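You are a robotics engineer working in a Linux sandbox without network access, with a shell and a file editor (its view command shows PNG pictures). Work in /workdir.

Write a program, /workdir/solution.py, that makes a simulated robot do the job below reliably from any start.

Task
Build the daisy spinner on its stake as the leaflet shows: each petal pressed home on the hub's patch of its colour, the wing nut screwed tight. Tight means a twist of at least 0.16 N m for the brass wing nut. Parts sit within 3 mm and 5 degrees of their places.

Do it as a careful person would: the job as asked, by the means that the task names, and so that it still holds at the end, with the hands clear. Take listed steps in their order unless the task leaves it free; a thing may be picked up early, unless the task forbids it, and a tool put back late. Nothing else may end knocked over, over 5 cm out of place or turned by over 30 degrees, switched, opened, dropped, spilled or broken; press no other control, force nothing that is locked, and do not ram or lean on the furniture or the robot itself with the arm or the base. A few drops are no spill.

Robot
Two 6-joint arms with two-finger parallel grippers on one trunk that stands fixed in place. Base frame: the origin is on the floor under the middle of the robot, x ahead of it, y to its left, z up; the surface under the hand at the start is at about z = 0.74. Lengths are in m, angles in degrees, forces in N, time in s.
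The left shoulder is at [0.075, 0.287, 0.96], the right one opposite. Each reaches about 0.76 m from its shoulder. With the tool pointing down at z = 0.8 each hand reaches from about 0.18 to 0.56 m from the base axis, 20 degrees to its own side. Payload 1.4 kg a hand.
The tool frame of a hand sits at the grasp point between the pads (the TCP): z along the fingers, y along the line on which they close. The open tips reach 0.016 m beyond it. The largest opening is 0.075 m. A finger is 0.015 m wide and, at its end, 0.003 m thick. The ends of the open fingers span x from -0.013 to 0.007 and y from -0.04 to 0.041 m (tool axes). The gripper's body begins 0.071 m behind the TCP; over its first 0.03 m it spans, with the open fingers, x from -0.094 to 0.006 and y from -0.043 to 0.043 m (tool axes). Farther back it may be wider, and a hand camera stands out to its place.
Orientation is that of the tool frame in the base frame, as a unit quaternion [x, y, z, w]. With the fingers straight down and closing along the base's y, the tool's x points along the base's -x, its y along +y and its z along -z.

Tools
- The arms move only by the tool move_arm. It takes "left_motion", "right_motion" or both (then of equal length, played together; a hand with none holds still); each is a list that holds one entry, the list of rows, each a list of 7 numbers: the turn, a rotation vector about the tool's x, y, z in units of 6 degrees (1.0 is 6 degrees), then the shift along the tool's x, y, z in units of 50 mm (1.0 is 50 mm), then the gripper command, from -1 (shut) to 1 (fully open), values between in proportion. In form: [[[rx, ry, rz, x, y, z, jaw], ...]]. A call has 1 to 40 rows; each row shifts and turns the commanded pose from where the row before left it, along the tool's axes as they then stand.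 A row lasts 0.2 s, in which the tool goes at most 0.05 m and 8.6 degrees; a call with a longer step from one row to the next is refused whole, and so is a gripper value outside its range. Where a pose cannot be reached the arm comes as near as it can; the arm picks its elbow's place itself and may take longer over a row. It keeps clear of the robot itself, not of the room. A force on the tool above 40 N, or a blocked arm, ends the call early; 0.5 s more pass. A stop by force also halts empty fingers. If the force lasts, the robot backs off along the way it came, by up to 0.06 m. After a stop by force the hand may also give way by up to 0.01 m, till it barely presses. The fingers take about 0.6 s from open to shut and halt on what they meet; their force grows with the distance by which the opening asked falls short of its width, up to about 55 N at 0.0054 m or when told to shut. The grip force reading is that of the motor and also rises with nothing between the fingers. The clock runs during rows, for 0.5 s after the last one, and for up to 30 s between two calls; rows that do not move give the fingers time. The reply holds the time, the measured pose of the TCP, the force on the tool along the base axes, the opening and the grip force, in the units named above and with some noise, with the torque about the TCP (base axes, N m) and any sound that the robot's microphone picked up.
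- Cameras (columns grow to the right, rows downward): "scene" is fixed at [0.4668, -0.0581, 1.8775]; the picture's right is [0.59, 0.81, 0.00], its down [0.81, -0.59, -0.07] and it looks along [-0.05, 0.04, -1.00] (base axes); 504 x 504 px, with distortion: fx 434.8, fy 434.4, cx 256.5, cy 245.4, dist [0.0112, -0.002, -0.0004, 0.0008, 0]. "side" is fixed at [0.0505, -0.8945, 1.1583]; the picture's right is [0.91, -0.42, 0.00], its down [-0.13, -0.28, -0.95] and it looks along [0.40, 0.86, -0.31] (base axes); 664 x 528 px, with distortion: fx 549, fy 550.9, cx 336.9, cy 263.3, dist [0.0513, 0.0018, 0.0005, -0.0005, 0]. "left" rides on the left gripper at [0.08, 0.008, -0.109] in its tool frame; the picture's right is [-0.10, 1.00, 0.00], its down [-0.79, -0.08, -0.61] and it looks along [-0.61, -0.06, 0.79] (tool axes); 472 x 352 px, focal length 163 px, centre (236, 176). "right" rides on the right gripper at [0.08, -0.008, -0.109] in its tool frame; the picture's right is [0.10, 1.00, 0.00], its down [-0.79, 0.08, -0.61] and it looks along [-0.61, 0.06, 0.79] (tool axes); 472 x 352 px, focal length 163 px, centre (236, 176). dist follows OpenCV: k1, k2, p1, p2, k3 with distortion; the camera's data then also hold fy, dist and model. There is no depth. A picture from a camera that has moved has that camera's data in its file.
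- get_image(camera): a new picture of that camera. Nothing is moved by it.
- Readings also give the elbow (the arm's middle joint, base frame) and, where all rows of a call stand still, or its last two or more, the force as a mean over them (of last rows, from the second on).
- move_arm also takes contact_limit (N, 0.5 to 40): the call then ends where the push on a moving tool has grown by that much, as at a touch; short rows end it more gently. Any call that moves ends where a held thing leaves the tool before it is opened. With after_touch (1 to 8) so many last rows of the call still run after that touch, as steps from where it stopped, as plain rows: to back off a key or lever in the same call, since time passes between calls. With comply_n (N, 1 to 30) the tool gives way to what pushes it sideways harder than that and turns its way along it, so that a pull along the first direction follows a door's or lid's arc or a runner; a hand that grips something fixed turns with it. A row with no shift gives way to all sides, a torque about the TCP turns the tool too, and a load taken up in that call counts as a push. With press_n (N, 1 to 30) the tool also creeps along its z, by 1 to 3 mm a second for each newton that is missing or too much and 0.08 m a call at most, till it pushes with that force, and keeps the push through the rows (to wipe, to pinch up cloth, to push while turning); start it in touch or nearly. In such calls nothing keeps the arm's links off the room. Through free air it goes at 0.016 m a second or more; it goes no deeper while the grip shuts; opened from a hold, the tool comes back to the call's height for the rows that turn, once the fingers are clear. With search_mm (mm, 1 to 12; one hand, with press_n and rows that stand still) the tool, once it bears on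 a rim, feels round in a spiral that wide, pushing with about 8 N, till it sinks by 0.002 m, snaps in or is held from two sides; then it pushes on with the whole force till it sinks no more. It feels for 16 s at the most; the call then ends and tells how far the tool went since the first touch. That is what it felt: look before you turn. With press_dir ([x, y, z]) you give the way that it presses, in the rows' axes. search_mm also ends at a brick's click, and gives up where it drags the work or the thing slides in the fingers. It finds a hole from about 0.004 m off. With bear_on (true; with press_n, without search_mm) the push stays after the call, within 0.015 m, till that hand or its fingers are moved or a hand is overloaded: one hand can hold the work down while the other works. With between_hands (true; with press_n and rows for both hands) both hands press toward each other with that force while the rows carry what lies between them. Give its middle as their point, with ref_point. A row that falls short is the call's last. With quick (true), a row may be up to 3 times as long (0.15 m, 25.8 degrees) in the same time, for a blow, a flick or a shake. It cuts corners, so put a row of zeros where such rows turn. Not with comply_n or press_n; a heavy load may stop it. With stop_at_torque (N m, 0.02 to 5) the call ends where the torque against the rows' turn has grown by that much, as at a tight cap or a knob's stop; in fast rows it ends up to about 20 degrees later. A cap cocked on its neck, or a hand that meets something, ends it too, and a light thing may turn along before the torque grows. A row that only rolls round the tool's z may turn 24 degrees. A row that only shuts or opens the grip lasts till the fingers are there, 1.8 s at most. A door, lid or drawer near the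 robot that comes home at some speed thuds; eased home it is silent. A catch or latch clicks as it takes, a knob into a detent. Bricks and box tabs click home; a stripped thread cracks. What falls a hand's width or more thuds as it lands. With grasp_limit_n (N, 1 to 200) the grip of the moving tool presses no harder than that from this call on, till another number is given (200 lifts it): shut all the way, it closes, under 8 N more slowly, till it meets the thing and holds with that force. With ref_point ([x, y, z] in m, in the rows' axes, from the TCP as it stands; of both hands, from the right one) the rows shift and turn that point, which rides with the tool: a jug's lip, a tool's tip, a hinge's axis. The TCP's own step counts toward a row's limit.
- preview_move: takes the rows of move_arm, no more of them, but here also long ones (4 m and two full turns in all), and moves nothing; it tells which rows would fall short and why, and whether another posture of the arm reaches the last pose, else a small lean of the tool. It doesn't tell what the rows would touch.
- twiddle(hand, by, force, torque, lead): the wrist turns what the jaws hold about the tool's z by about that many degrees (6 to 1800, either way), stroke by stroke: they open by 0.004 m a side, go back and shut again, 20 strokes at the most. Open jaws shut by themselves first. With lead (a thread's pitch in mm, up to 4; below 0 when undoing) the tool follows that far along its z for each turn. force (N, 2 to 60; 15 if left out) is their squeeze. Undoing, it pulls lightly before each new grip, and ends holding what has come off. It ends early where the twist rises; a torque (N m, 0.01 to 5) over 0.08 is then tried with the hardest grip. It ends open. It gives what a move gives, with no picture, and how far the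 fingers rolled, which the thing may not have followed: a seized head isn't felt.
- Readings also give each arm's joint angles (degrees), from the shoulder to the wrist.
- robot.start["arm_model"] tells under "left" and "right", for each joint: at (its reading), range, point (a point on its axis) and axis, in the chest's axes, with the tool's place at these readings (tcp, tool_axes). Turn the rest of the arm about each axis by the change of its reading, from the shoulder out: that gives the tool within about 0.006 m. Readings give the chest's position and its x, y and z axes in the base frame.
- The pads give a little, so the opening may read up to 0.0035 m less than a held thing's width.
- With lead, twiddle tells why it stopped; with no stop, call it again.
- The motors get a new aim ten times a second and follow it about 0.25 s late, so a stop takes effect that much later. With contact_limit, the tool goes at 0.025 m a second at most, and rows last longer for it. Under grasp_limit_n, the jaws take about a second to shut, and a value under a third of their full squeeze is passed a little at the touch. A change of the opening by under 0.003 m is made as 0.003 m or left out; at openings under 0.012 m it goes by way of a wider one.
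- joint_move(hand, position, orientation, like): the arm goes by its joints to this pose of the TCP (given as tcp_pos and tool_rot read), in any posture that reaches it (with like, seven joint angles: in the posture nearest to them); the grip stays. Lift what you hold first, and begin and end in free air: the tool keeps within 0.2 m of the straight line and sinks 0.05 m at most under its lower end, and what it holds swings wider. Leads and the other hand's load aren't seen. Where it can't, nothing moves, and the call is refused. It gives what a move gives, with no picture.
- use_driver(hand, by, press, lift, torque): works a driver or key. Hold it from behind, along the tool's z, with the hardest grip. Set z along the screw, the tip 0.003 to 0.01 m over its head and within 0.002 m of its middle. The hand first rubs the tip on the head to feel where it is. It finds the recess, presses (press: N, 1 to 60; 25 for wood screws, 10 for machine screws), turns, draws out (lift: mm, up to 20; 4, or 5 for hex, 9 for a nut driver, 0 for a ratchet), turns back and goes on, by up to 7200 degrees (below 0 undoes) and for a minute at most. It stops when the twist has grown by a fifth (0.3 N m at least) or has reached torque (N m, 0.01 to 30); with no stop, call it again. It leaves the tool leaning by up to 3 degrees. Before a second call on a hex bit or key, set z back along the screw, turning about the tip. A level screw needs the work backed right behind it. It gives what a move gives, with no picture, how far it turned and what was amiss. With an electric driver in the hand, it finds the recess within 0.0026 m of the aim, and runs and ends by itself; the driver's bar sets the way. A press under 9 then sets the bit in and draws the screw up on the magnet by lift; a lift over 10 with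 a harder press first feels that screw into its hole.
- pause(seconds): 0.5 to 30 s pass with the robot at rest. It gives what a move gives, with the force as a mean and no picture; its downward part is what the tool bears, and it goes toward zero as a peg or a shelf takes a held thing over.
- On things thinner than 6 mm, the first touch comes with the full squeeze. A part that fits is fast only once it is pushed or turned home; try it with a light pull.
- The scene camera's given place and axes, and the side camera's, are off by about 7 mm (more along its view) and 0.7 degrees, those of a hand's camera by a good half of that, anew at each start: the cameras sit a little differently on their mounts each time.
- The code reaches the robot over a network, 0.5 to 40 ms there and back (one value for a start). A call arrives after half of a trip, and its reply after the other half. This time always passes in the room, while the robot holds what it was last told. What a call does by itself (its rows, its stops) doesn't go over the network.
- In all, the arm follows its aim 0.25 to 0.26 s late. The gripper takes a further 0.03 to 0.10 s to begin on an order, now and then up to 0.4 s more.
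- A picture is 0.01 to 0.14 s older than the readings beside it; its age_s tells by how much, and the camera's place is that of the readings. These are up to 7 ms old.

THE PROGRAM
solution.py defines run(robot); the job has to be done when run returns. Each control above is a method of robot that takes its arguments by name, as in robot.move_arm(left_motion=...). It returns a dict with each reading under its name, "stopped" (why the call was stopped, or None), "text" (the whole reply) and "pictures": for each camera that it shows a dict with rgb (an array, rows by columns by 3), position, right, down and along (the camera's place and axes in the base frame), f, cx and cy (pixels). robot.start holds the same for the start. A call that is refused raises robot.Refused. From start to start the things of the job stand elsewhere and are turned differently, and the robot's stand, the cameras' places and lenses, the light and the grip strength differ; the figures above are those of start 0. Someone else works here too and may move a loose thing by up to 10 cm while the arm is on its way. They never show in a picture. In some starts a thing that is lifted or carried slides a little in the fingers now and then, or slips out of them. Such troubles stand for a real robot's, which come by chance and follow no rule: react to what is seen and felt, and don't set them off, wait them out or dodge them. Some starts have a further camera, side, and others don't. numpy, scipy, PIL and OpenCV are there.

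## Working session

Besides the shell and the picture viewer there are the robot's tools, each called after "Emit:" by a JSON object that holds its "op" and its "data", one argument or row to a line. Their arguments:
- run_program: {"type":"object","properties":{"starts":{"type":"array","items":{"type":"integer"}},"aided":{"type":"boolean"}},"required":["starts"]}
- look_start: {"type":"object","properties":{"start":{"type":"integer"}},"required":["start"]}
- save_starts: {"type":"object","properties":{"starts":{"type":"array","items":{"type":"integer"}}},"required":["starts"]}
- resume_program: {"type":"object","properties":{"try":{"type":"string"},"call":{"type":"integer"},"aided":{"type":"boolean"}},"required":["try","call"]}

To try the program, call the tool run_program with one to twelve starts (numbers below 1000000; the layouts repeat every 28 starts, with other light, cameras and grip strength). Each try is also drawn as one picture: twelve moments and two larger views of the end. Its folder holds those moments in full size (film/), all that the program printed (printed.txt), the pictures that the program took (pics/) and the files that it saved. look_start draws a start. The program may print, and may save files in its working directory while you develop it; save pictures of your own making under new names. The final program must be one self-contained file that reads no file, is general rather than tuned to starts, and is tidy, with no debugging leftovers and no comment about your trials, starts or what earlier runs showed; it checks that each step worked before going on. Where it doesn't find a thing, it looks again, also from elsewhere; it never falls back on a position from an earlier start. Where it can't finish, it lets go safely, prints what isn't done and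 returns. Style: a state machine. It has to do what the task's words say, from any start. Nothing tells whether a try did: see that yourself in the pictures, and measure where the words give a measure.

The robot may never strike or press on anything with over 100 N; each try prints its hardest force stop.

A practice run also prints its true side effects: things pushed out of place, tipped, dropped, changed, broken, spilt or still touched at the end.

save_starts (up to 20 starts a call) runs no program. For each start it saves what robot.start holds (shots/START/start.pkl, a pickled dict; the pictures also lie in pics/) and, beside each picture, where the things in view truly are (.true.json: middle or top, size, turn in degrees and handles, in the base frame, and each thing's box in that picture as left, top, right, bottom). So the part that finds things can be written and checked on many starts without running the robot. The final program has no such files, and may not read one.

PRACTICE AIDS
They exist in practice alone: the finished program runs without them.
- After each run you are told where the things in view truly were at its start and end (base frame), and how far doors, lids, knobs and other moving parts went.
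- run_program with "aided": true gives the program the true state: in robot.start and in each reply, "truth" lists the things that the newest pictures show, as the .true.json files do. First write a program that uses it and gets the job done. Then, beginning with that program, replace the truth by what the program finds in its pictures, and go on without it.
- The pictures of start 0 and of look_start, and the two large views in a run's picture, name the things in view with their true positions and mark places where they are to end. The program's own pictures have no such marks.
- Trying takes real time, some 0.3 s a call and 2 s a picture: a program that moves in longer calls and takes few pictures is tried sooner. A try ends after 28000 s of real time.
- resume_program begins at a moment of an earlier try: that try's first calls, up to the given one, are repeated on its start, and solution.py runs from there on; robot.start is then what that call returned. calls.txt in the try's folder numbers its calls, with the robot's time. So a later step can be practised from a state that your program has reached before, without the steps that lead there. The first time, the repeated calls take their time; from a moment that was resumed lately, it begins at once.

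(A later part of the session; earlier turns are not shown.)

View /workdir/runs/065_start200/film.png

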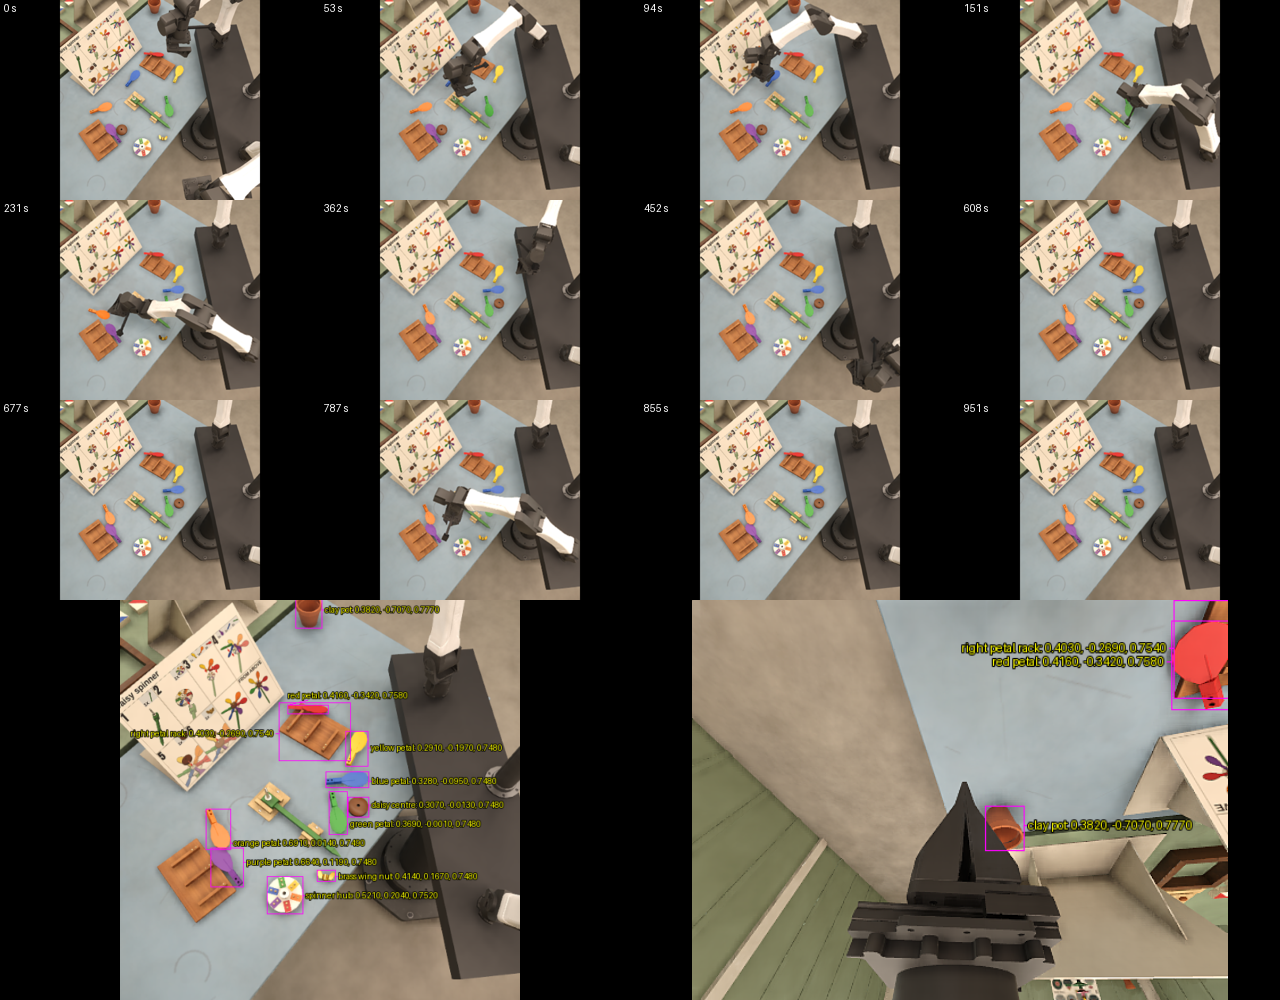

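View /workdir/runs/065_start201/film.png

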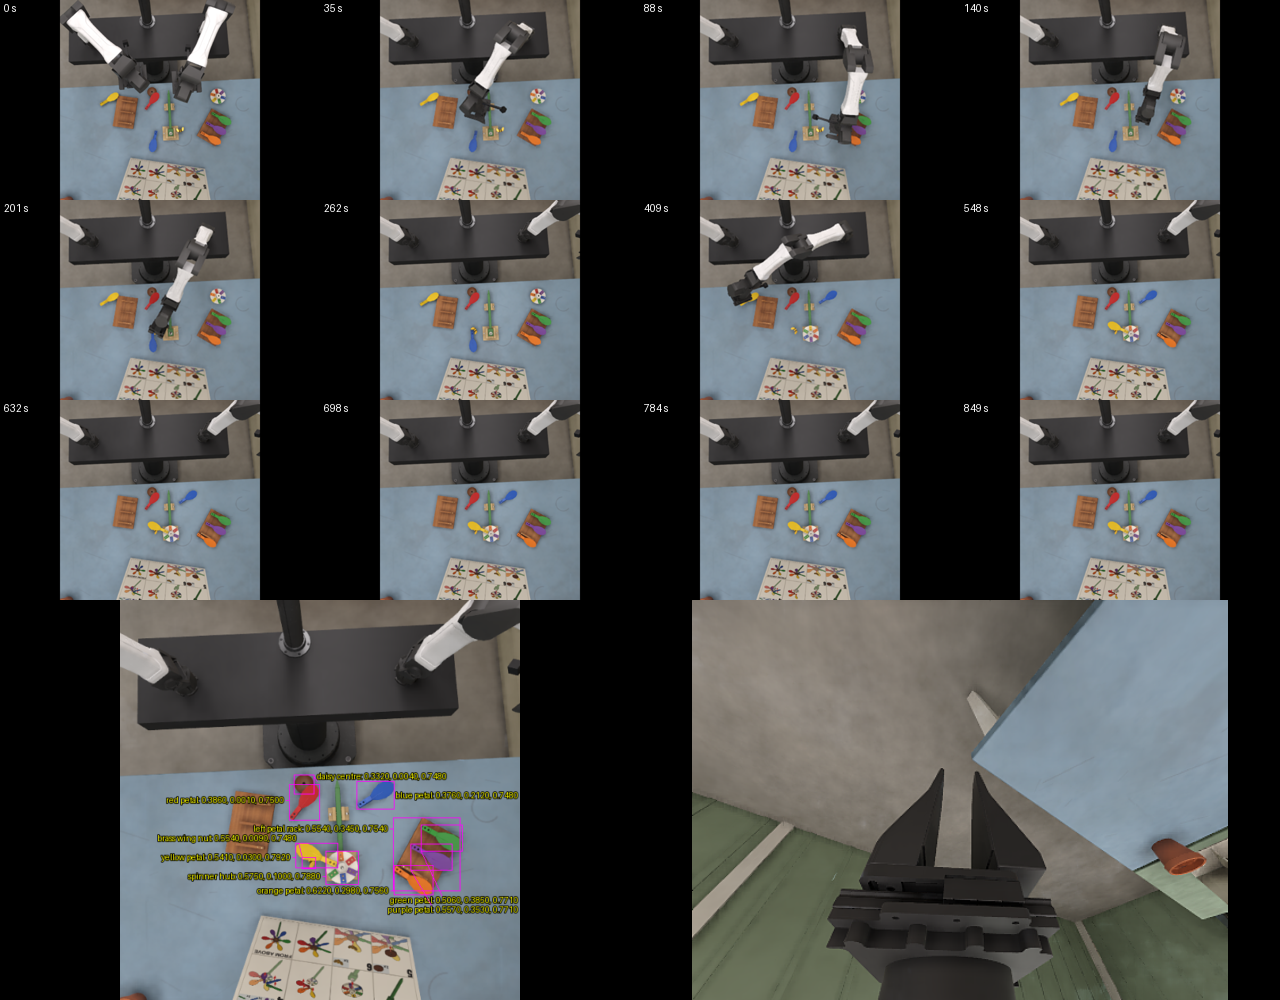

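```bash
cd /workdir && cat src/g_plan.py
```

```text
# ------------------------------------------------------------ room to move

CELL, CORNER, CELLS = 0.002, np.array([-0.1, -0.8]), np.array([550, 800])
# For each grade of room, the clearance (mm) of fingers and load to the side and below, and that of the palm.
GRADES = ((0, 0, 4), (2, 0.5, 8), (4, 1, 14), (14, 16, 22))
TIGHT, FAIR, AMPLE, PASSING = range(4)
HOVER, PINCH = 0.05, 0.02
# Costs, by which plans are compared: of setting a part down to take it anew, and of working at the very end of the reach.
REGRIP, LAST_RESORT = 6.0, 30.0
# The hand camera's place in the tool's frame, and the way in which it has a clear view.
EYE, SIGHT = np.array([0.08, 0, -0.109]), np.array([-0.25, 0, 0.968])
CELL_PLACES = CORNER + CELL * (np.moveaxis(np.indices(CELLS), 0, 2) + 0.5)


def cells_of(points):
    return tuple(np.moveaxis(np.clip(((points[..., :2] - CORNER) / CELL).astype(int), 0, CELLS - 1), -1, 0))


def top_view(shape, T):
    """The height of a shape's top over the cells of the map (0 beside it), and the cells that this tile takes."""
    def span(corners):
        cells = (apply(T, corners)[:, :2] - CORNER) / CELL
        return np.clip([cells.min(0) - 1, cells.max(0) + 2], 0, CELLS).astype(int)

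    first, last = span(shape.hull)
    tile = np.zeros(last - first, np.float32)
    for planes, corners in zip(shape.pieces, shape.corners):
        (i0, j0), (i1, j1) = span(corners)
        normals = planes[:, :3] @ T[:3, :3].T
        heights = planes[:, 3] + normals @ T[:3, 3] + 0.7 * MM - CELL_PLACES[i0:i1, j0:j1] @ normals[:, :2].T
        heights /= normals[:, 2] + 1e-9
        up = normals[:, 2] + 1e-9 > 0
        top, bottom = heights[..., up].min(2), heights[..., ~up].max(2)
        part = tile[i0 - first[0]:i1 - first[0], j0 - first[1]:j1 - first[1]]
        np.maximum(part, np.where(top >= bottom, top, 0), out=part)
    return tile, np.s_[first[0]:last[0], first[1]:last[1]]


@functools.lru_cache(64)
def tile_of(name, place):
    return top_view(SHAPES[name], np.frombuffer(place).reshape(4, 4))


@functools.lru_cache(None)
def cloud_of(name):
    return SHAPES[name].cloud(5)


@functools.lru_cache(None)
def hand_clouds(*openings):
    """Points on the fingers, which move between these openings (mm), and on the palm."""
    stretches = [(opening, np.s_[:2], 3.5) for opening in set(openings)]
    stretches += [(opening, np.s_[1:4], 7) for opening in set(openings)] + [(max(openings), np.s_[3:], 11)]
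    fingers = [Shape().loft(*finger_sections(side, opening * MM)[levels]).done().cloud(spacing)
               for opening, levels, spacing in stretches for side in (-1, 1)]
    return np.vstack(fingers), palm_shape(max(openings) * MM).cloud(16)


class Relief:
    """The heights of the table and the things on it, each also widened by some margins."""

    def __init__(self, places, fence=None, floor=TABLE):
        heights = np.full(CELLS, floor, np.float32)
        if fence is not None:
            heights[fence] += 0.025
        for name, T in places.items():
            tile, cells = tile_of(name, T.tobytes())
            np.maximum(heights[cells], tile, out=heights[cells])
        self.widened = {0: heights}
        for step in range(1, 12):
            heights = cv2.dilate(heights, cv2.getStructuringElement(cv2.MORPH_CROSS if step % 2 == 0 else cv2.MORPH_RECT, (3, 3)))
            if any(2 * step in (grade[0], grade[2]) for grade in GRADES):
                self.widened[2 * step] = heights

    def dips(self, points):
        """How deep each point lies under the relief."""
        return self.widened[0][cells_of(points)] - points[:, 2]

    def depths(self, poses, points, margins):
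        """How deep the points dip into the relief at each pose, for each (side, below) margin in mm."""
        depths = np.empty((len(poses), len(margins)))
        for first in range(0, len(poses), 200):
            T = poses[first:first + 200].astype(np.float32)
            x, y, z = np.moveaxis(T[:, :3, :3] @ points.T.astype(np.float32) + T[:, :3, 3:], 1, 0)
            i, j = (np.clip(((v - np.float32(CORNER[k])) / np.float32(CELL)).astype(np.int32), 0, CELLS[k] - 1)
                    for k, v in enumerate((x, y)))
            cells = i * np.int32(CELLS[1]) + j
            for k, (side, below) in enumerate(margins):
                depths[first:first + 200, k] = (self.widened[side].ravel()[cells] - z).max(1) + below * MM
        return depths

    def lack(self, poses, openings, grades, load=None):
        """How much room the hand lacks at each pose for each grade; below 0 it has that room."""
        fingers, palm = hand_clouds(*(round(opening / MM) for opening in openings))
        fingers = fingers if load is None else np.vstack([fingers, load])
        return np.maximum(self.depths(poses, fingers, [GRADES[g][:2] for g in grades]),
                          self.depths(poses, palm, [GRADES[g][2:] * 2 for g in grades]))


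ROBOT_ALONE = Relief({'robot': np.eye(4)}, floor=0.0)


def covers(upper, lower, places):
    """Whether one thing lies or hangs over another."""
    (a, a_cells), (b, b_cells) = (tile_of(name, places[name].tobytes()) for name in (upper, lower))
    shared = [(max(p.start, q.start), min(p.stop, q.stop)) for p, q in zip(a_cells, b_cells)]
    if any(start >= stop for start, stop in shared):
        return False
    a, b = (tile[tuple(slice(start - c.start, stop - c.start) for (start, stop), c in zip(shared, cells))]
            for tile, cells in ((a, a_cells), (b, b_cells)))
    both = (a > 0) & (b > 0)
    return bool(both.sum() > 12 and np.mean(a[both] - b[both]) > 0)


def strain(arm, poses):
    """What it costs to reach poses and to hover over them: nothing with room in all joints, endless out of reach."""
    q = arm.solve(poses)
    least = np.minimum(arm.room(q), arm.room(arm.solve(shift(z=HOVER) @ poses)) + 2 * DEG) / DEG
    motor_height = poses[:, 2, 3] - poses[:, 2, :3] @ WRIST_TO_TCP + WRIST_MOTOR * np.cos(q[:, 1:4].sum(1)) - TABLE
    return np.where((least > 0.5) & (motor_height > 0.04), 4 * np.exp((3 - least) / 3.5) + LAST_RESORT * (least < 3), np.inf)


def effort(arm, relief, poses, openings):
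    """What it costs to bring the hand to each of these poses from above."""
    costs = strain(arm, poses)
    near = np.isfinite(costs)
    short = relief.lack(poses[near], openings, (TIGHT, FAIR, AMPLE)) > 0
    costs[near] += np.where(short[:, 0], np.inf, 3.0 * short[:, 1] + short[:, 2])
    # The robot keeps the hand off its own body by the readings, not by where the hand truly is.
    near = np.isfinite(costs) & (poses[:, 0, 3] + np.minimum(0, poses[:, 0, :3] @ EYE) < 0.25)
    as_read = np.array([forward(arm.side, q) for q in arm.solve(poses[near])]).reshape(-1, 4, 4)
    costs[near] += np.where(ROBOT_ALONE.lack(as_read, openings, (FAIR,))[:, 0] > 0, np.inf, 0)
    return costs


def raised(side, q, up, back):
    """The joints with the tool higher and nearer to the turret, and the wrist bent as before."""
    q = q.copy()
    goal = forward(side, q)[:3, 3] + (-back * math.cos(q[0]), -back * math.sin(q[0]), up)
    for _ in range(4):
        T = forward(side, q)
        J = T[:3, :3] @ jacobian(side, q)[3:, 1:3]
        q[1:3] += np.linalg.solve(J.T @ J + 1e-4 * np.eye(2), J.T @ (goal - T[:3, 3]))
        q[1:3] = np.clip(q[1:3], LOW[1:3] + 3 * DEG, HIGH[1:3] - 3 * DEG)
    return q


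def ways(arm, relief, goal, load=None):
    """Ways from where the arm stands to a posture that touch nothing, the shortest and roomiest first."""
    start, found = arm.joints, []
    lifts = ((0, 0), (0.03, 0), (0.07, 0.01), (0.12, 0.04), (0.06, -0.05), (0.18, 0))
    for first, second in [(a, b) for a in lifts for b in lifts if a == b or (0, 0) in (a, b)]:
        stops = [start, raised(arm.side, start, *first), raised(arm.side, goal, *second), goal]
        way = [q for a, b in zip(stops, stops[1:]) if abs(a - b).max() > 1e-3 for q in arm.arc(b, a)] or [goal]
        steps = np.array([start] + way)
        samples = np.vstack([steps[:-1] + s * np.diff(steps, axis=0) for s in (0.25, 0.5, 0.75, 1)])
        lack = relief.lack(np.array([arm.true_pose(q, 0) for q in samples]), (arm.width, arm.opening), (TIGHT, PASSING), load)
        ends = relief.lack(np.array([arm.pose, arm.true_pose(goal, 0)]), (arm.width, arm.opening), (TIGHT, PASSING), load)
        if lack[:, 0].max() <= max(0, ends[0, 0]):
            found.append((len(way) + 60 * np.maximum(lack[:, 1], 0).sum() + 1500 * max(0, lack[:, 1].max() - max(0, *ends[:, 1])), way))
            if lack[:, 1].max() <= 0 and first == second:
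                break
    return [way for _, way in sorted(found, key=lambda option: option[0])]


# ------------------------------------------------------- grips and regrips

def tool_pose(yaw, pitch, tips=(0, 0, 0)):
    """The tool's pose with its fingertips at a point. With no yaw and a positive pitch they lean ahead, along x."""
    return pose(rot(Z * yaw) @ rot(-Y * pitch) @ np.diag([-1.0, 1, -1]), tips) @ shift(-0.7 * MM, 0, -TIP)


def outward(arm, point):
    """The heading from the arm's turret to a point."""
    return heading(point - TURRET * (1, SIDES[arm.side], 1))


def leaning(arm, point, lean, yaw, pitch=0, roll=0):
    """The tool's axes, turned by some degrees from upright and then leant so that the fingers point away from the turret."""
    return (rot(Z * outward(arm, point)) @ rot(-Y * lean * DEG) @ rot(Z * yaw * DEG) @ rot(X * roll * DEG)
            @ tool_pose(0, pitch * DEG)[:3, :3])


@dataclass
class Grip:
    """A way to hold a part: the tool's pose in the part's frame, and the opening (m) before and after shutting."""
    pose: np.ndarray
    opening: float
    width: float
    force: float
    cost: float
    finishing: bool = False

    @property
    def release(self):
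        return min(self.opening - 0.001, self.width + 0.0085)


# How a petal rests on the table, the right way up and overturned.
PETAL_RESTS = {False: turn(X, -13 * DEG), True: turn(Y, 2.5 * DEG) @ turn(X, 159 * DEG)}


def overturned(name, T):
    return bool(name in PATCHES and (T @ BLADE)[2, 2] < 0)


@functools.lru_cache(None)
def grips_for(name, over=False):
    if over:
        return [replace(grip, pose=OVER @ grip.pose, finishing=grip.pose[0, 2] > 0.55 and grip.pose[0, 3] < 0.01)
                for grip in grips_for(name)]
    grips = []

    def add(T, opening, width, *rest):
        fingers, palm = (SHAPES[name].distance(apply(T, cloud)).min() for cloud in hand_clouds(opening))
        if fingers > 1 * MM and palm > 5 * MM:
            grips.append(Grip(T, opening * MM, width * MM, *rest))

    def tool(yaw, pitch, *tips):
        return tool_pose(yaw * DEG, pitch * DEG, np.array(tips) * MM)

    if name == 'nut':
        for yaw in (90, 270):
            for pitch in range(-130, 131, 10):
                ahead = pitch - math.copysign(90, pitch)
                # A fingertip that leans ahead gets down to a lying nut's wing with its corner only.
                lean, cornered = min(abs(ahead), 45) * DEG, 15 < ahead < 55
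                add(tool(yaw, pitch, 0, 0, 17 + 1.5 * cornered) @ shift(z=(7 - 5.3 * math.sin(lean)) / math.cos(lean) * MM),
                    58, 45.2, 20, 0.5 + 5 * cornered)
        for yaw in (0, 180):
            for pitch in (-27, -15, 0, 12, 24, 36):
                add(tool(yaw, pitch, 0, 0, 4 + abs(pitch) / 24), 31, 16.5, 30, (pitch / 25) ** 2, pitch > -20)
                for side in (0, 180):
                    behind = 5 * math.tan((22 - pitch) * DEG) * math.cos(yaw * DEG)
                    add(turn(Z, side * DEG) @ turn(X, -90 * DEG) @ tool(yaw, pitch, -behind, -9, -4.5), 38, 15, 20, 4 + (pitch / 25) ** 2)
    elif name in PATCHES:
        for yaw in (0, 180):
            for pitch in (-25, -12, 0, 12, 24, 36, 44, 50):
                for x, opening, cost in ((1, 28, 0), (1, 22, 1.5), (13, 28, 0.3), (24, 28, 0.5), (24, 22, 2), (11, 42, 1)):
                    add(tool(yaw, pitch, x, 0, 5 + abs(pitch) / 46), opening, 13.3, 200, cost + (pitch / 35) ** 2, x == 1 and -20 < pitch < 40)
    else:
        for yaw in range(0, 360, 30):
            for pitch in (-25, -15, 0, 14, 28, 40, 48):
                if name == 'hub':
                    add(tool(yaw, pitch, 0, 0, 16 + abs(pitch) / 40), 31, 23, 30, (pitch / 30) ** 2 + (0.5 if yaw % 60 else 0), -20 < pitch < 45)
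                else:
                    for opening, cost in ((70, 0), (64, 1.5)):
                        add(tool(yaw, pitch, 0, 0, 4 + abs(pitch) / 40), opening, 53.5, 30, cost + (pitch / 35) ** 2, -20 < pitch < 45)
    return grips


def backed(tools):
    """Poses of the tool that are drawn back, level, till the fingertips are clear of what they held."""
    tools = np.array(tools)
    tools[..., :3, 3] -= 0.022 * unit(tools[..., :3, 2] * (1, 1, 0))
    return tools


@functools.lru_cache(None)
def blade_grips():
    """Grips on the faces of a lying petal's blade, with one fingertip slid under its raised edge."""
    shape, rest, grips = SHAPES[ORDER[1]], set_down(ORDER[1], PETAL_RESTS[False]), []
    fingers, steps = hand_clouds(round(PINCH / MM))[0], np.arange(0.04, 0, -0.001)
    fingers, own = fingers[fingers[:, 2] > -0.02], Relief({ORDER[1]: rest})
    for yaw in range(170, 290, 7):
        for pitch in (57, 60, 63):
            for spin in (80, 90, -90, -100):
                T = tool_pose(yaw * DEG, pitch * DEG) @ turn(Z, spin * DEG)
                tip, ahead = apply(T, (0, -0.01 * np.sign(T[2, 1]), TIP)), unit(T[:3, 2] * (1, 1, 0))
                T = shift(0.085 - tip[0], 0.009 - tip[1], TABLE + 0.0005 - apply(T, fingers)[:, 2].min()) @ T
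                poses = [inv(rest) @ shift(*-step * ahead) @ T for step in steps]
                free = np.logical_and.accumulate([shape.distance(apply(P, fingers)).min() > 0.3 * MM for P in poses])
                depth = (own.dips((0.085, 0.009, TABLE + 0.001) - steps[free, None] * ahead) > 0).sum()
                if depth >= 8:
                    grips.append(Grip(poses[free.sum() - 1], PINCH, 0.002, 7, max(2, 14 - depth)))
    return grips


def kind_of(name):
    return 'petal' if name in PATCHES else name


def set_down(name, T):
    """A pose raised or lowered till the thing stands on the table."""
    return shift(z=TABLE - apply(T, SHAPES[name].hull)[:, 2].min()) @ T


def at_rest(name, T):
    """The pose of a thing that lies on the bare table about as it does at T."""
    R, pivot = rot(Z * heading(T[:3, 0])), SHAPES[name].middle
    if name == 'nut' and T[2, 2] < 0.7:
        R = frame(T[:3, 2] * (1, 1, 0), T[:3, 0])[:3, :3]
    elif name in PATCHES:
        R, pivot = R @ PETAL_RESTS[overturned(name, T)][:3, :3], PETAL_TIP if T[2, 0] < -0.6 else pivot
    return set_down(name, pose(R, apply(T, pivot) - R @ pivot))


@functools.lru_cache(None)
def rests_for(name, over=False):
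    """How a part can rest on the table, about the origin, and from which poses it settles into that (with a cost)."""
    def resting(*options):
        poses = [(set_down(name, T @ shift(-SHAPES[name].middle[0])), cost) for T, cost in options]
< truncated lines 304-352 >
... that are like some that failed."""
    apart = [np.linalg.norm((poses - tool)[..., :3, :] * (1, 1, 1, 15), axis=(-2, -1)) for who, tool in failed if who is arm]
    return sum((8 * np.exp(-distance / 0.4) for distance in apart), np.zeros(poses.shape[:-2]))


PUSHES = np.arange(0, 0.095, 0.01)
SHIFTS = np.array([[shift(*length * direction) for length in PUSHES] for direction in ring(1, 0)])
# How the shut fingers may stand as they push: their lean ahead and aside, and their spin (degrees).
SLANTS = [(ahead, aside, spin) for ahead in (-25, -12, 0, 15, 30, 42, 52, 58) for aside in (0, -22, 22) for spin in (0, -45, 45, -90, 90)]
ROUGH_TILTS = np.radians([(0, 0, 0), (-45, 0, 0), (-25, 0, 0), (-13, 0, 0), (25, 0, 0), (48, 0, 0), (0, 15, 0), (0, -15, 0)])


def shoves(name, T):
    """The points at which a part may be pushed, the directions, and how each of them moves it step by step.

    A petal that is pushed at its bar swings about the place where its blade rests, and the other way round.
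    """
    if name in PATCHES:
        aside = unit(np.cross(Z, T[:3, 0]))
        options = [(apply(T, (x, 0, 0.006)), sense * aside,
                    [about(apply(T, pivot * X), rot(Z * sense * length / (x - pivot))) for length in PUSHES])
                   for x, pivot in ((0, 0.075), (0.014, 0.08), (0.026, 0.085), (0.075, 0), (0.088, 0)) for sense in (1, -1)]
    else:
        options = [(apply(T, 0.009 * Z), direction, moves) for direction, moves in zip(ring(1, 0), SHIFTS)]
    return [np.array(column) for column in zip(*options)]


class Route:
    """The cheapest way to bring a part to one of its goals, if need be by setting it down to take it anew.

    The goals are the poses in which it is built in or, for an overturned petal, those from which it is tipped over.
    """

    def __init__(self, name, over, arms, places, off_table=None, goals=(), goal_places=None, failed=()):
        self.name, self.over, self.arms, self.grips, self.failed = name, over, arms, grips_for(name, over), failed
        self.places, self.off_table, self.rests = places, off_table, None
        self.relief, self.spot_relief = Relief(places), Relief({**places, 'rotor': places['stake']}, off_table)
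        self.goals = topplings(name, self.spot_relief) if over else goals
        self.goal_relief = self.spot_relief if over or not goals else Relief(goal_places)

    def efforts(self, arm, relief, poses, grips, letting_go=False):
        """The cost of each grip on the part at each pose."""
        costs = np.empty((len(poses), len(grips)))
        for opening, width in {(grip.opening, grip.width) for grip in grips}:
            k = [i for i, grip in enumerate(grips) if (grip.opening, grip.width) == (opening, width)]
            tools = np.asarray(poses)[:, None] @ np.array([grips[i].pose for i in k])
            openings = (grips[k[0]].release, width) if letting_go else (opening, width + 0.004)
            costs[:, k] = effort(arm, relief, tools.reshape(-1, 4, 4), openings).reshape(len(poses), -1)
            costs[:, k] += repeats(arm, tools, self.failed)
        return costs

    def finishing(self, arm, grips):
        """The cost of ending the route with each grip, at each goal."""
        costs, able = np.full((len(self.goals), len(grips)), np.inf), [k for k, grip in enumerate(grips) if grip.finishing]
        costs[:, able] = self.efforts(arm, self.goal_relief, [T for T, _ in self.goals], [grips[k] for k in able], letting_go=True)
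        return costs + np.array([[cost] for _, cost in self.goals])

    def find_rests(self):
        """Finds the free places to set the part down, and the cost of going on from each."""
        if self.rests is not None:
            return
        rests, drops = [], []
        for rest, options in rests_for(self.name, self.over):
            for place, scant in free_frames(self.name, rest, self.spot_relief):
                drops += [(place @ T, cost + scant, len(rests)) for T, cost in options]
                rests.append(place @ rest)
        if not rests:
            raise Setback(f'there is no free place to set down the {self.name}')
        self.rests = np.array(rests)
        self.drops, self.drop_costs, self.drop_rests = (np.array(column) for column in zip(*drops))
        self.puts = {arm: self.efforts(arm, self.spot_relief, self.drops, self.grips) + self.drop_costs[:, None] for arm in self.arms}
        first = np.unique(self.drop_rests, return_index=True)[1]
        takes = {arm: self.puts[arm][first] + [grip.cost for grip in self.grips] for arm in self.arms}
        ends = {arm: self.finishing(arm, self.grips).min(0) for arm in self.arms}
        self.values = np.full(len(rests), np.inf)
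        for _ in range(3):
            onward = {arm: np.minimum(ends[arm], self.relaying(arm)) for arm in self.arms}
            self.values = np.min([(takes[arm] + onward[arm]).min(1) for arm in self.arms], axis=0)
        self.values = np.minimum(self.values, 10 * REGRIP)

    def relaying(self, arm):
        """The cost of going on with each grip by way of setting the part down."""
        return REGRIP + (self.puts[arm] + self.values[self.drop_rests, None]).min(0)

    def takes(self, T, options):
        """The cost of taking a part that lies at T, for each arm, each of its stances and each grip."""
        poses = np.array([stance for stance, _, _ in options])
        costs = np.array([self.efforts(arm, self.relief, poses, self.grips) for arm in self.arms])
        costs += np.array([[cost] for _, cost, _ in options]) + [grip.cost for grip in self.grips]
        if self.name in PATCHES:
            own = Relief({self.name: T})
            for k, grip in enumerate(self.grips):
                fingers = hand_clouds(round(grip.opening / MM))[0]
                costs[:, own.depths(poses @ grip.pose, fingers, ((0, 0),))[:, 0] > 0, k] = np.inf
        return costs

    def can_take(self, T):
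        return bool(self.takes(T, stances(self.name, T, self.relief)).min(initial=np.inf) < LAST_RESORT)

    def best_take(self, T, aside):
        """The cost of the whole route, and the arm, grip and stance with which to take the part."""
        best = (np.inf, None, None, None)
        for skews in [(0,), (20, -20, 38, -38)][:1 + (self.name in PATCHES)]:
            options = stances(self.name, T, self.relief, skews)
            if best[0] < 2.5 * REGRIP or not options:
                break
            takes = self.takes(T, options)
            onward = np.array([self.finishing(arm, self.grips).min(0) for arm in self.arms])[:, None]
            onward = onward + [[0 if sure and not aside else np.inf] for _, _, sure in options]
            if np.isfinite(takes).any() and (takes + onward).min() > takes.min() + REGRIP:
                self.find_rests()
                onward = np.minimum(onward, [[self.relaying(arm)] for arm in self.arms])
            costs = takes + onward
            arm, stance, grip = np.unravel_index(costs.argmin(), costs.shape)
            if costs.min() < best[0]:
                best = (float(costs.min()), self.arms[arm], self.grips[grip], options[stance][0])
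        return best

    def pushers(self, arm, T, points, directions, moves):
        """The poses of the shut fingers for each shove, each slant of the hand and each step, and the slants' costs."""
        fingers = hand_clouds(0)[0]
        tools = np.array([pose(leaning(arm, points[0], ahead, 0, 0, aside)) @ turn(Z, spin * DEG) @ shift(z=-TIP) for ahead, aside, spin in SLANTS])
        tools[:, 2, 3] += [TABLE + 0.002 - apply(tool, fingers)[:, 2].min() for tool in tools]
        backs = np.array([[shift(*(point - back * direction)[:2]) for back in np.arange(0.075, 0, -0.003)]
                          for point, direction in zip(points, directions)])
        poses = backs[:, None] @ tools[:, None]
        touching = Relief({self.name: T}).depths(poses.reshape(-1, 4, 4), fingers[fingers[:, 2] > -0.04], ((4, 0),)) > 0
        last = np.maximum(touching.reshape(poses.shape[:3]).argmax(2) - 1, 0)
        poses = np.take_along_axis(poses, last[..., None, None, None], 2).repeat(len(PUSHES), 2)
        poses[..., :3, 3] += (np.einsum('ksij,kj->ksi', moves[..., :3, :3], points) + moves[..., :3, 3] - points[:, None])[:, None]
        # Fingers that slant over the part tend to ride up on it.
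        riding = 8 * np.maximum(0, -directions @ tools[:, :3, 2].T) ** 2
        return poses, np.where(last > 0, riding + [(ahead / 45) ** 2 + abs(aside) / 40 + abs(spin) / 180 for ahead, aside, spin in SLANTS], np.inf)

    def awkwardness(self, poses):
        """How far some poses of the part lie out of the band in which the arms work well."""
        farness = np.min([arm.distance(poses[..., :3, 3]) for arm in self.arms], 0)
        return np.maximum(0, farness - 0.55) + np.maximum(0, 0.27 - poses[..., 0, 3])

    def gripping(self, poses):
        """The least cost of a grip, with either arm, on the part at each pose."""
        return np.min([(self.efforts(arm, self.relief, poses, self.grips) + [grip.cost for grip in self.grips]).min(1) for arm in self.arms], 0)

    def pinching(self, arm, tools):
        """The cost of sliding the fingers onto a blade or off it, for each pose of the tool."""
        poses = tools.reshape(-1, 4, 4)
        return np.max([effort(arm, self.relief, P, (PINCH, 0)) for P in (poses, backed(poses))], 0).reshape(tools.shape[:-2])

    def drawing(self, poses, grips):
        """The least cost of drawing a petal by its blade some way toward an arm, from each pose."""
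        tools, costs = poses[:, None] @ np.array([grip.pose for grip in grips]), []
        for arm in self.arms:
            inward = shift(*rot(Z * outward(arm, poses[0, :3, 3])) @ (-0.05 * X))
            costs.append(np.maximum(self.pinching(arm, tools), self.pinching(arm, inward @ tools)) + [grip.cost for grip in grips])
        return np.min(costs, axis=(0, 2))

    def outcomes(self, T, moves, pinches=()):
        """The cost of going on after each step of some ways to slide the part: by taking it, or else by sliding it further."""
        dips = Relief(self.places, self.off_table).depths((moves @ T).reshape(-1, 4, 4), cloud_of(self.name), ((0, -2.5), (8, -2.5)))
        dips = dips.reshape(*moves.shape[:2], 2)
        caught, rubbing = (np.maximum.accumulate(dips[..., 0] > np.maximum(0, dips[0, 0, 0] + 0.0025 - easing * PUSHES), 1)
                           for easing in (0, 0.2))
        values = np.where(caught, np.inf, 25 * PUSHES + 0.4 * np.cumsum(dips[..., 1] > 0, 1) + 12 * rubbing)
        values[:, :2] = np.inf
        free = np.isfinite(values)
        if free.any():
            ends = moves[free] @ at_rest(self.name, T)
            further = np.where(self.awkwardness(ends) < self.awkwardness(T) - 0.01, 0, self.drawing(ends, pinches) if pinches else np.inf)
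            values[free] += np.minimum(self.gripping(ends), 12 + 100 * self.awkwardness(ends) + further)
        return values

    def best_slide(self, T):
        """The cost of sliding the part to where it is better to take, the arm, its poses, how the part is moved, and the grip.

        Without a grip, the shut fingers push.
        """
        lies_flat = self.name in PATCHES and not self.over and gap(T, at_rest(self.name, T))[1] < 3 * DEG
        pinches, options = blade_grips() if lies_flat and self.awkwardness(T) > 0.08 else [], []

        def consider(arm, poses, costs, efforts, moves, values, grips=None):
            costs = (costs + repeats(arm, poses[:, :, 0], self.failed))[..., None] + values[:, None] + np.maximum.accumulate(efforts, 2)
            way, k, step = np.unravel_index(costs.argmin(), costs.shape)
            options.append((float(costs.min()), arm, poses[way, k, :step + 1], moves[way, step], grips and grips[k]))

        points, directions, moves = shoves(self.name, T)
        values = self.outcomes(T, moves, pinches)
        for arm in self.arms:
            poses, costs = self.pushers(arm, T, points, directions, moves)
            efforts = effort(arm, self.relief, poses.reshape(-1, 4, 4), (0,)).reshape(poses.shape[:3])
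            consider(arm, poses, costs, efforts, moves, values)
            grips = [grip for grip in pinches if np.isfinite(self.pinching(arm, T @ grip.pose))]
            if grips:
                poses = SHIFTS[:, None] @ np.array([T @ grip.pose for grip in grips])[:, None]
                consider(arm, poses, np.array([grip.cost for grip in grips]), self.pinching(arm, poses), SHIFTS, self.outcomes(T, SHIFTS), grips)
        return min(options, key=lambda option: option[0])

    def rough_drops(self):
        """Slanted and raised poses from which the part falls into each rest: the poses, their costs and their rests."""
        middle = SHAPES[self.name].middle
        drops = [(shift(z=lift) @ set_down(self.name, rest @ about(middle, rot(tilt))),
                  3 + np.linalg.norm(tilt) / (15 * DEG) + lift / 0.004, k)
                 for k, rest in enumerate(self.rests) for tilt in ROUGH_TILTS for lift in (0, 0.006)]
        return (np.array(column) for column in zip(*drops))

    def best_put(self, arm, grip, aside):
        """The pose to bring the held part to and, unless it is built in there, the pose that it will come to rest in."""
        def relay(drops, costs, rests):
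            costs = costs + self.efforts(arm, self.spot_relief, drops, [grip])[:, 0]
            k = (costs + self.values[rests]).argmin()
            return REGRIP + costs[k] + self.values[rests[k]], drops[k], self.rests[rests[k]]

        ends = self.finishing(arm, [grip])[:, 0] + (np.inf if aside else 0)
        goal = self.goals[ends.argmin()][0]
        options = [(ends.min(), goal, at_rest(self.name, goal) if self.over else None)]
        if ends.min() > REGRIP:
            self.find_rests()
            options.append(relay(self.drops, self.drop_costs, self.drop_rests))
            if min(option[0] for option in options) > self.values.min() + 3 * REGRIP:
                options.append(relay(*self.rough_drops()))
        cost, drop, rest = min(options, key=lambda option: option[0])
        if not np.isfinite(cost):
            raise Setback(f'the {self.name} cannot be put anywhere with this grip')
        return drop, rest


def free_spots(relief, count=48):
    """Well spread places on the table with the most room around them."""
    x, y = np.moveaxis(CELL_PLACES, 2, 0)
    bare = (relief.widened[0] <= TABLE + 1e-4) & (x > 0.19)
    around = np.minimum(cv2.distanceTransform(bare.astype(np.uint8), cv2.DIST_L2, 5) * CELL, 0.05)
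    merit = np.where((around > 0.024) & (x < 0.62) & (abs(y) < 0.52), around - 0.15 * np.hypot(x - 0.36, y), -np.inf)
    spots = []
    while len(spots) < count and np.isfinite(merit.max()):
        k = np.unravel_index(merit.argmax(), merit.shape)
        spots.append((x[k], y[k]))
        merit[np.hypot(x - x[k], y - y[k]) < 0.04] = -np.inf
    return spots
```

```bash
cd /workdir && cat dev/r.py dev/dev.sh dev/t_ck.py; sed -n 304,352p src/g_plan.py; ls runs/065_start200 runs/065_start200/pics | head -30
```

```text
"""dev run harness: log.txt with details, checkpoints ck/<call>.pkl at each state; RESUME=(run,call) goes on from one"""
exec(open('/workdir/dev/d.py').read())
import io, resource, traceback
LOG=open('log.txt','w',buffering=1) if START is not None else sys.stdout
def log(*a): print(*a,file=LOG)
def fmt(v):
    if isinstance(v,np.ndarray) and v.shape==(4,4): return str(ypr(v).round(1))
    if isinstance(v,(float,np.floating)): return '%.4g'%v
    if isinstance(v,list) and v and isinstance(v[0],tuple): return '.'
    if isinstance(v,(tuple,list)): return '('+','.join(fmt(x) for x in v[:5])+')'
    if isinstance(v,(str,bool,int,type(None),np.bool_)): return str(v)
    if isinstance(v,Arm): return v.side
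    if isinstance(v,Grip): return 'G(p%.0f %s o%.0f)'%(math.asin(np.clip(v.pose[0,2],-1,1))/DEG,(apply(v.pose,TIP*Z)*1000).round(),v.opening*1000)
    return '.'
R={}
def trace(cls,name,extra=None):
    if START is None: return
    f=getattr(cls,name)
    def g(self,*a,**k):
        pre=extra(self,a,None) if extra else None
        r=f(self,*a,**k); log('   [%d] %s %s -> %s %s'%(R['r'].n,name,' '.join(fmt(x) for x in a if fmt(x).strip('(.,)')),fmt(r),extra(self,a,pre) if extra else '')); return r
    setattr(cls,name,g)
def _held(s,a,pre): return s.held if pre is None else 'chg %s plan %s w%.1f'%(tw(inv(pre)@s.held).round(1),tw(s.grip.pose@s.held).round(1),s.arm.width*1000)
trace(Hands,'check_hold',_held)
trace(Spinner,'track',lambda s,a,pre:'' if pre is None else fmt(s.places['hub' if s.built else 'stake']))
trace(Scene,'update',lambda s,a,pre:'' if pre is None else fmt(s.places.get(a[0]))+(' rib %.1f'%s.ribs[a[0]] if a[0] in PATCHES else ''))
trace(Builder,'sight_seat',lambda s,a,pre:'' if pre is None else 'rel %s'%tw(inv(s.scene.places['hub']@mounting(s.part))@s.held_at()).round(1))
trace(Scene,'bare'); trace(Hands,'sight'); trace(Builder,'hop'); trace(Builder,'release_nut'); trace(Builder,'tighten_nut'); trace(Builder,'see_nut',lambda s,a,pre:'' if pre is None else fmt(s.scene.places['nut']))
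trace(Route,'best_take'); trace(Route,'best_slide'); trace(Route,'best_put'); trace(Arm,'find_mount')
trace(Arm,'grip',lambda s,a,pre:'' if pre is None else 'w%.1f'%(s.width*1000))
def _mv(s,a,pre): return '' if pre is None else 'miss %s F%s'%(((apply(s.pose,TIP*Z)-apply(a[0],TIP*Z))*1000).round(1),s.force.round())
_move=Arm.move
def move(s,T,pace=0.1,free=True):
    _move(s,T,pace,free)
    if not free: log('   [%d] down %s'%(R['r'].n,_mv(s,[T],1)))
Arm.move=move
_settle=Arm.settle
def settle(s,T,*a):
    n=R['r'].n; _settle(s,T,*a); log('   [%d] settle x%d %s'%(R['r'].n,R['r'].n-n,_mv(s,[T],1)))
Arm.settle=settle
_look=Arm.look
def look(s):
    p=_look(s); os.makedirs('ck',exist_ok=True); open('ck/pics.txt','a').write('%d %.5f %s\n'%(R['r'].n,s.width,' '.join('%.6f'%v for v in p.pose.ravel()))); return p
Arm.look=look
exec(open('/workdir/dev/pic.py').read())
class Spy2(Spy):
    def __getattr__(s,name):
        def f(**k):
            r=getattr(s.r,name)(**k); s.n+=1; s.last=r; s.t=r.get('time_s',s.__dict__.get('t',0))
            s.truth.update({t['name']:t for t in r.get('truth',[])})
            if r.get('stopped') or 'heard' in r['text']: log('   ! [%d]'%s.n,r.get('stopped'),r.get('heard'),[l for l in r['text'].split('\n') if 'heard' in l])
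            return r
        return f
class Pk(pickle.Pickler):
    def persistent_id(s,o):
        if isinstance(o,Spy): return 'robot'
        if isinstance(o,type) and globals().get(o.__name__) is o and o.__module__ not in ('builtins','numpy'): return o.__name__
class Un(pickle.Unpickler):
    def persistent_load(s,i): return R.get('r') if i=='robot' else globals()[i]
def load_ck(run,call):
    job,name=Un(open(f'/workdir/runs/{run}/ck/{call}.pkl','rb')).load()
    job.__dict__.setdefault('over',False); job.scene.__dict__.setdefault('ribs',dict.fromkeys(PATCHES,-SLIGHT))
    for a in job.hands.arms: a.__dict__.setdefault('adrift',False)
    g=job.hands.grip
    if g is not None and 'for_building' in g.__dict__: g.finishing=g.__dict__.pop('for_building')
    return job,name
_step=Job.step; SEQ=[]; STOP=None
def step(job,state):
    r=R['r']; os.makedirs('ck',exist_ok=True); job.hands.arms and [setattr(a,'reply',{k:v for k,v in a.reply.items() if k!='pictures'}) for a in job.hands.arms]
    if not os.path.exists(f'ck/{r.n}.pkl'): Pk(open(f'ck/{r.n}.pkl','wb')).dump((job,state.__name__))
    log('== %d t%.0f cpu%.0f %s %s%s %s'%(r.n,r.__dict__.get('t',0),time.process_time(),state.__name__,job.part,' aside'*job.aside,job.hands.arm and job.hands.arm.side))
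    if STOP and STOP(job,state): return None
    def guarded():
        try: return state()
        except (ValueError,LookupError,cv2.error) as e:
            if isinstance(e,job.robot.Refused): raise
            raise RuntimeError('BUG') from e
    guarded.__name__=state.__name__
    return _step(job,guarded)
Job.step=step
_print=print
def print(*a,**k):
    if 'file' not in k: _print('[%d]'%R['r'].n if 'r' in R else '',*a,file=LOG)
    R['np']=R.get('np',0)+('file' not in k and not str(a[0]).endswith(' is on'))
    if 'file' in k or not str(a[0]).endswith(' is on') and (R['np']<8 or str(a[0]).startswith(('not done','the daisy'))): _print(*(['[%d]'%R['r'].n] if 'r' in R and 'file' not in k else []),*a,**k)
def summary(robot):
    if not robot.truth or STOP: return
    robot.get_image(camera='scene'); t=robot.truth; h=t['spinner hub']; out=[]
    for c in ORDER[1:7]:
        p=t[c+' petal']; d=rot(-Z*(h['yaw']+PATCHES[c])*DEG)@(np.array(p['centre'])-h['centre'])*1000
        out.append('%s %.0f/%.0f/%.0f/%d'%(c[0],d[0]-78,d[1],d[2]-7,(p['yaw']-h['yaw']+180)%360-180))
    s=' '.join(out)+' nutz %.0f'%((t['brass wing nut']['centre'][2]-0.83)*1000); log('SUM',s); _print(s)
if START is None: print=_print
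_built=Job.built
def built(job,seat):
    _built(job,seat)
    if job.part in PATCHES and START is not None:
        p=job.hands.arm.look(); H=job.scene.places['hub']; B=[(SHAPES[n],H@mounting(n)) for n in job.spinner.built if n!='hub']
        H=fit(SHAPES['hub'],H,[p],leeway(1.5,3,3,2.5),(4,*FINE),B)[0]; T=fit(SHAPES[job.part],H@mounting(job.part),[p],leeway(3,4,0.6,0.6),(4,*FINE))[0]
        log('   SEAT',job.part,tw(inv(H@mounting(job.part))@T).round(1))
Job.built=built
RESUME=None
def run(robot):
    R['r']=robot=Spy2(robot)
    try:
        if RESUME is None: Job(robot).run()
        else:
            robot.n=RESUME[1]; job,name=load_ck(*RESUME); job.wake=getattr(job,name); job.run()
    except Exception:
        traceback.print_exc(); traceback.print_exc(file=LOG)
    try: summary(robot)
    except Exception as e: _print('no summary',repr(e))
    _print('cpu %.0f mem %d'%(time.process_time(),resource.getrusage(resource.RUSAGE_SELF).ru_maxrss/1024))
_follow=Arm.follow
def follow(s,way,free=True,**k):
    b=s.bias.copy(); _follow(s,way,free,**k)
    if free and START is not None:
        os.makedirs('ck',exist_ok=True); open('ck/droop.txt','a').write(' '.join('%.5f'%v for v in np.r_[R['r'].n,SIDES[s.side],way[-1],s.lead,b,s.joints,s.slack*s.error[9],inverse(s.side,s.command)])+'\n')
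Arm.follow=follow
#!/bin/bash
echo "exec(open('/workdir/dev/r.py').read())" > /workdir/solution.py; [ -n "$1" ] && echo "$1" >> /workdir/solution.py; cd /workdir; python3 -c "exec(open('solution.py').read())"
"""t_ck.py run:call ...: plans on from a checkpoint with perfect hands, till the part is taken"""
exec(open('/workdir/dev/r.py').read())
class FR: Refused=KeyError
R['r']=FR
for a in sys.argv[1:]:
    run,call=a.split(':'); job,name=load_ck(run,int(call)); sc=job.scene; sc.__dict__.setdefault('table_top',np.ones(CELLS,bool)); n=job.part; job.failed=[]; out=[]; t0=time.time()
    job.over=overturned(n,sc.places[n])
    for _ in range(6):
        cost,state,plan=job.best_step()
        if not np.isfinite(cost): out.append('NONE'); break
        if state.__name__=='take': out.append('take %.0f %s'%(cost,fmt(plan[:2]))); break
        arm,tools,by,g=plan; T=sc.places[n]; sc.places[n]=at_rest(n,by@T)
        out.append('%s %.0f %s tip%s lean%.0f n%d -> %s'%(fmt(g) if g else 'push',cost,arm.side,(apply(inv(T)@tools[0],TIP*Z)*1000).round()[:2],angle_between(tools[0][:3,2],-Z)/DEG,len(tools),ypr(sc.places[n]).round()[[0,3,4]]))
    print(a,name,'%.0fs'%(time.time()-t0),*out,sep='\n   ')

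    if name == 'nut':
        return [resting(*((turn(X, angle * DEG), (angle / 16) ** 2) for angle in (0, 10, -10, 19, -19, 27, -27))),
                resting((turn(X, 90 * DEG), 1))]
    if name in PATCHES:
        return [resting((PETAL_RESTS[over], 0), (turn(X, over * math.pi), 0.3))]
    return [resting((np.eye(4), 0))]


def free_frames(name, rest, relief):
    """The places and turns on the table at which a resting part has room, each with a cost if that room is scant."""
    frames = np.array([pose(rot(Z * yaw * DEG), (x, y, 0)) for x, y in free_spots(relief) for yaw in range(0, 360, 30)]).reshape(-1, 4, 4)
    crowded = relief.depths(shift(z=0.002) @ frames @ rest, cloud_of(name), ((8, 0), (14, 0))) > 0
    return zip(frames[~crowded[:, 0]], crowded[~crowded[:, 0], 1])


def topplings(name, relief):
    """Poses in which a petal stands aslant on its tip so that it tips over the right way up, each with a cost."""
    rest = rests_for(name)[0][0]
    slants = [(set_down(name, shift(-SHAPES[name].middle[0]) @ about(PETAL_TIP, rot(Y * slant * DEG))), (slant / 45) ** 2)
              for slant in (50, 58, 66, 74)]
    return [(place @ T, cost + scant) for place, scant in free_frames(name, rest, relief) for T, cost in slants]


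def stances(name, T, relief, skews=(0,)):
    """The poses into which the shutting fingers can turn a part that lies at T, with a cost and whether that is sure."""
    if name == 'nut' and abs(T[2, 2]) < 0.7:
        return [(frame(T[:3, 2] * (1, 1, 0), np.cross(Z, T[:3, 2]) * np.sign(T[2, 1] + 1e-9), T[:3, 3]), 0.0, True)]
    if name not in PATCHES:
        return [(T, 0.0, True)]
    if overturned(name, T):
        return [(stance @ OVER, *rest) for stance, *rest in stances(name, T @ OVER, relief, skews)]
    roll, options = math.atan2(T[2, 1], T[2, 2]) / DEG, []
    for skew in skews:
        swept = np.array([about(apply(T, BAR), rot(Z * part * skew * DEG)) @ T for part in (0, 0.33, 0.67, 1)])
        depths = relief.depths(swept, cloud_of(name), ((0, 0),))[:, 0]
        if depths.max() > max(0, depths[0]) + 2 * MM:
            continue
        most = 14 if skew else 21
        for to in sorted({np.clip(roll, -most, most), -most, -7, 0, 11, most}, key=lambda to: abs(to - roll)):
            rise = max(0.0, 0.0137 * abs(math.sin(to * DEG)) - 0.004)
            options.append((shift(z=rise) @ swept[-1] @ about(BAR, rot(X * (to - roll) * DEG)),
                            min(abs(to - roll), 40) / 13 + (to / 16) ** 2 + abs(skew) / 10, abs(to - roll) < 25 and not skew))
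    return options


def repeats(arm, poses, failed):
    """What it costs to try poses of the tool that are like some that failed."""
    apart = [np.linalg.norm((poses - tool)[..., :3, :] * (1, 1, 1, 15), axis=(-2, -1)) for who, tool in failed if who is arm]
runs/065_start200:
calls.txt
film
film.png
pics
printed.txt
solution.py

runs/065_start200/pics:
000_left.json
000_left.png
000_right.json
000_right.png
000_scene.json
000_scene.png
000_side.json
000_side.png
001_left.json
001_left.png
003_right.json
003_right.png
005_scene.json
005_scene.png
010_left.json
010_left.png
013_left.json
013_left.png
017_left.json
017_left.png
020_left.json
```

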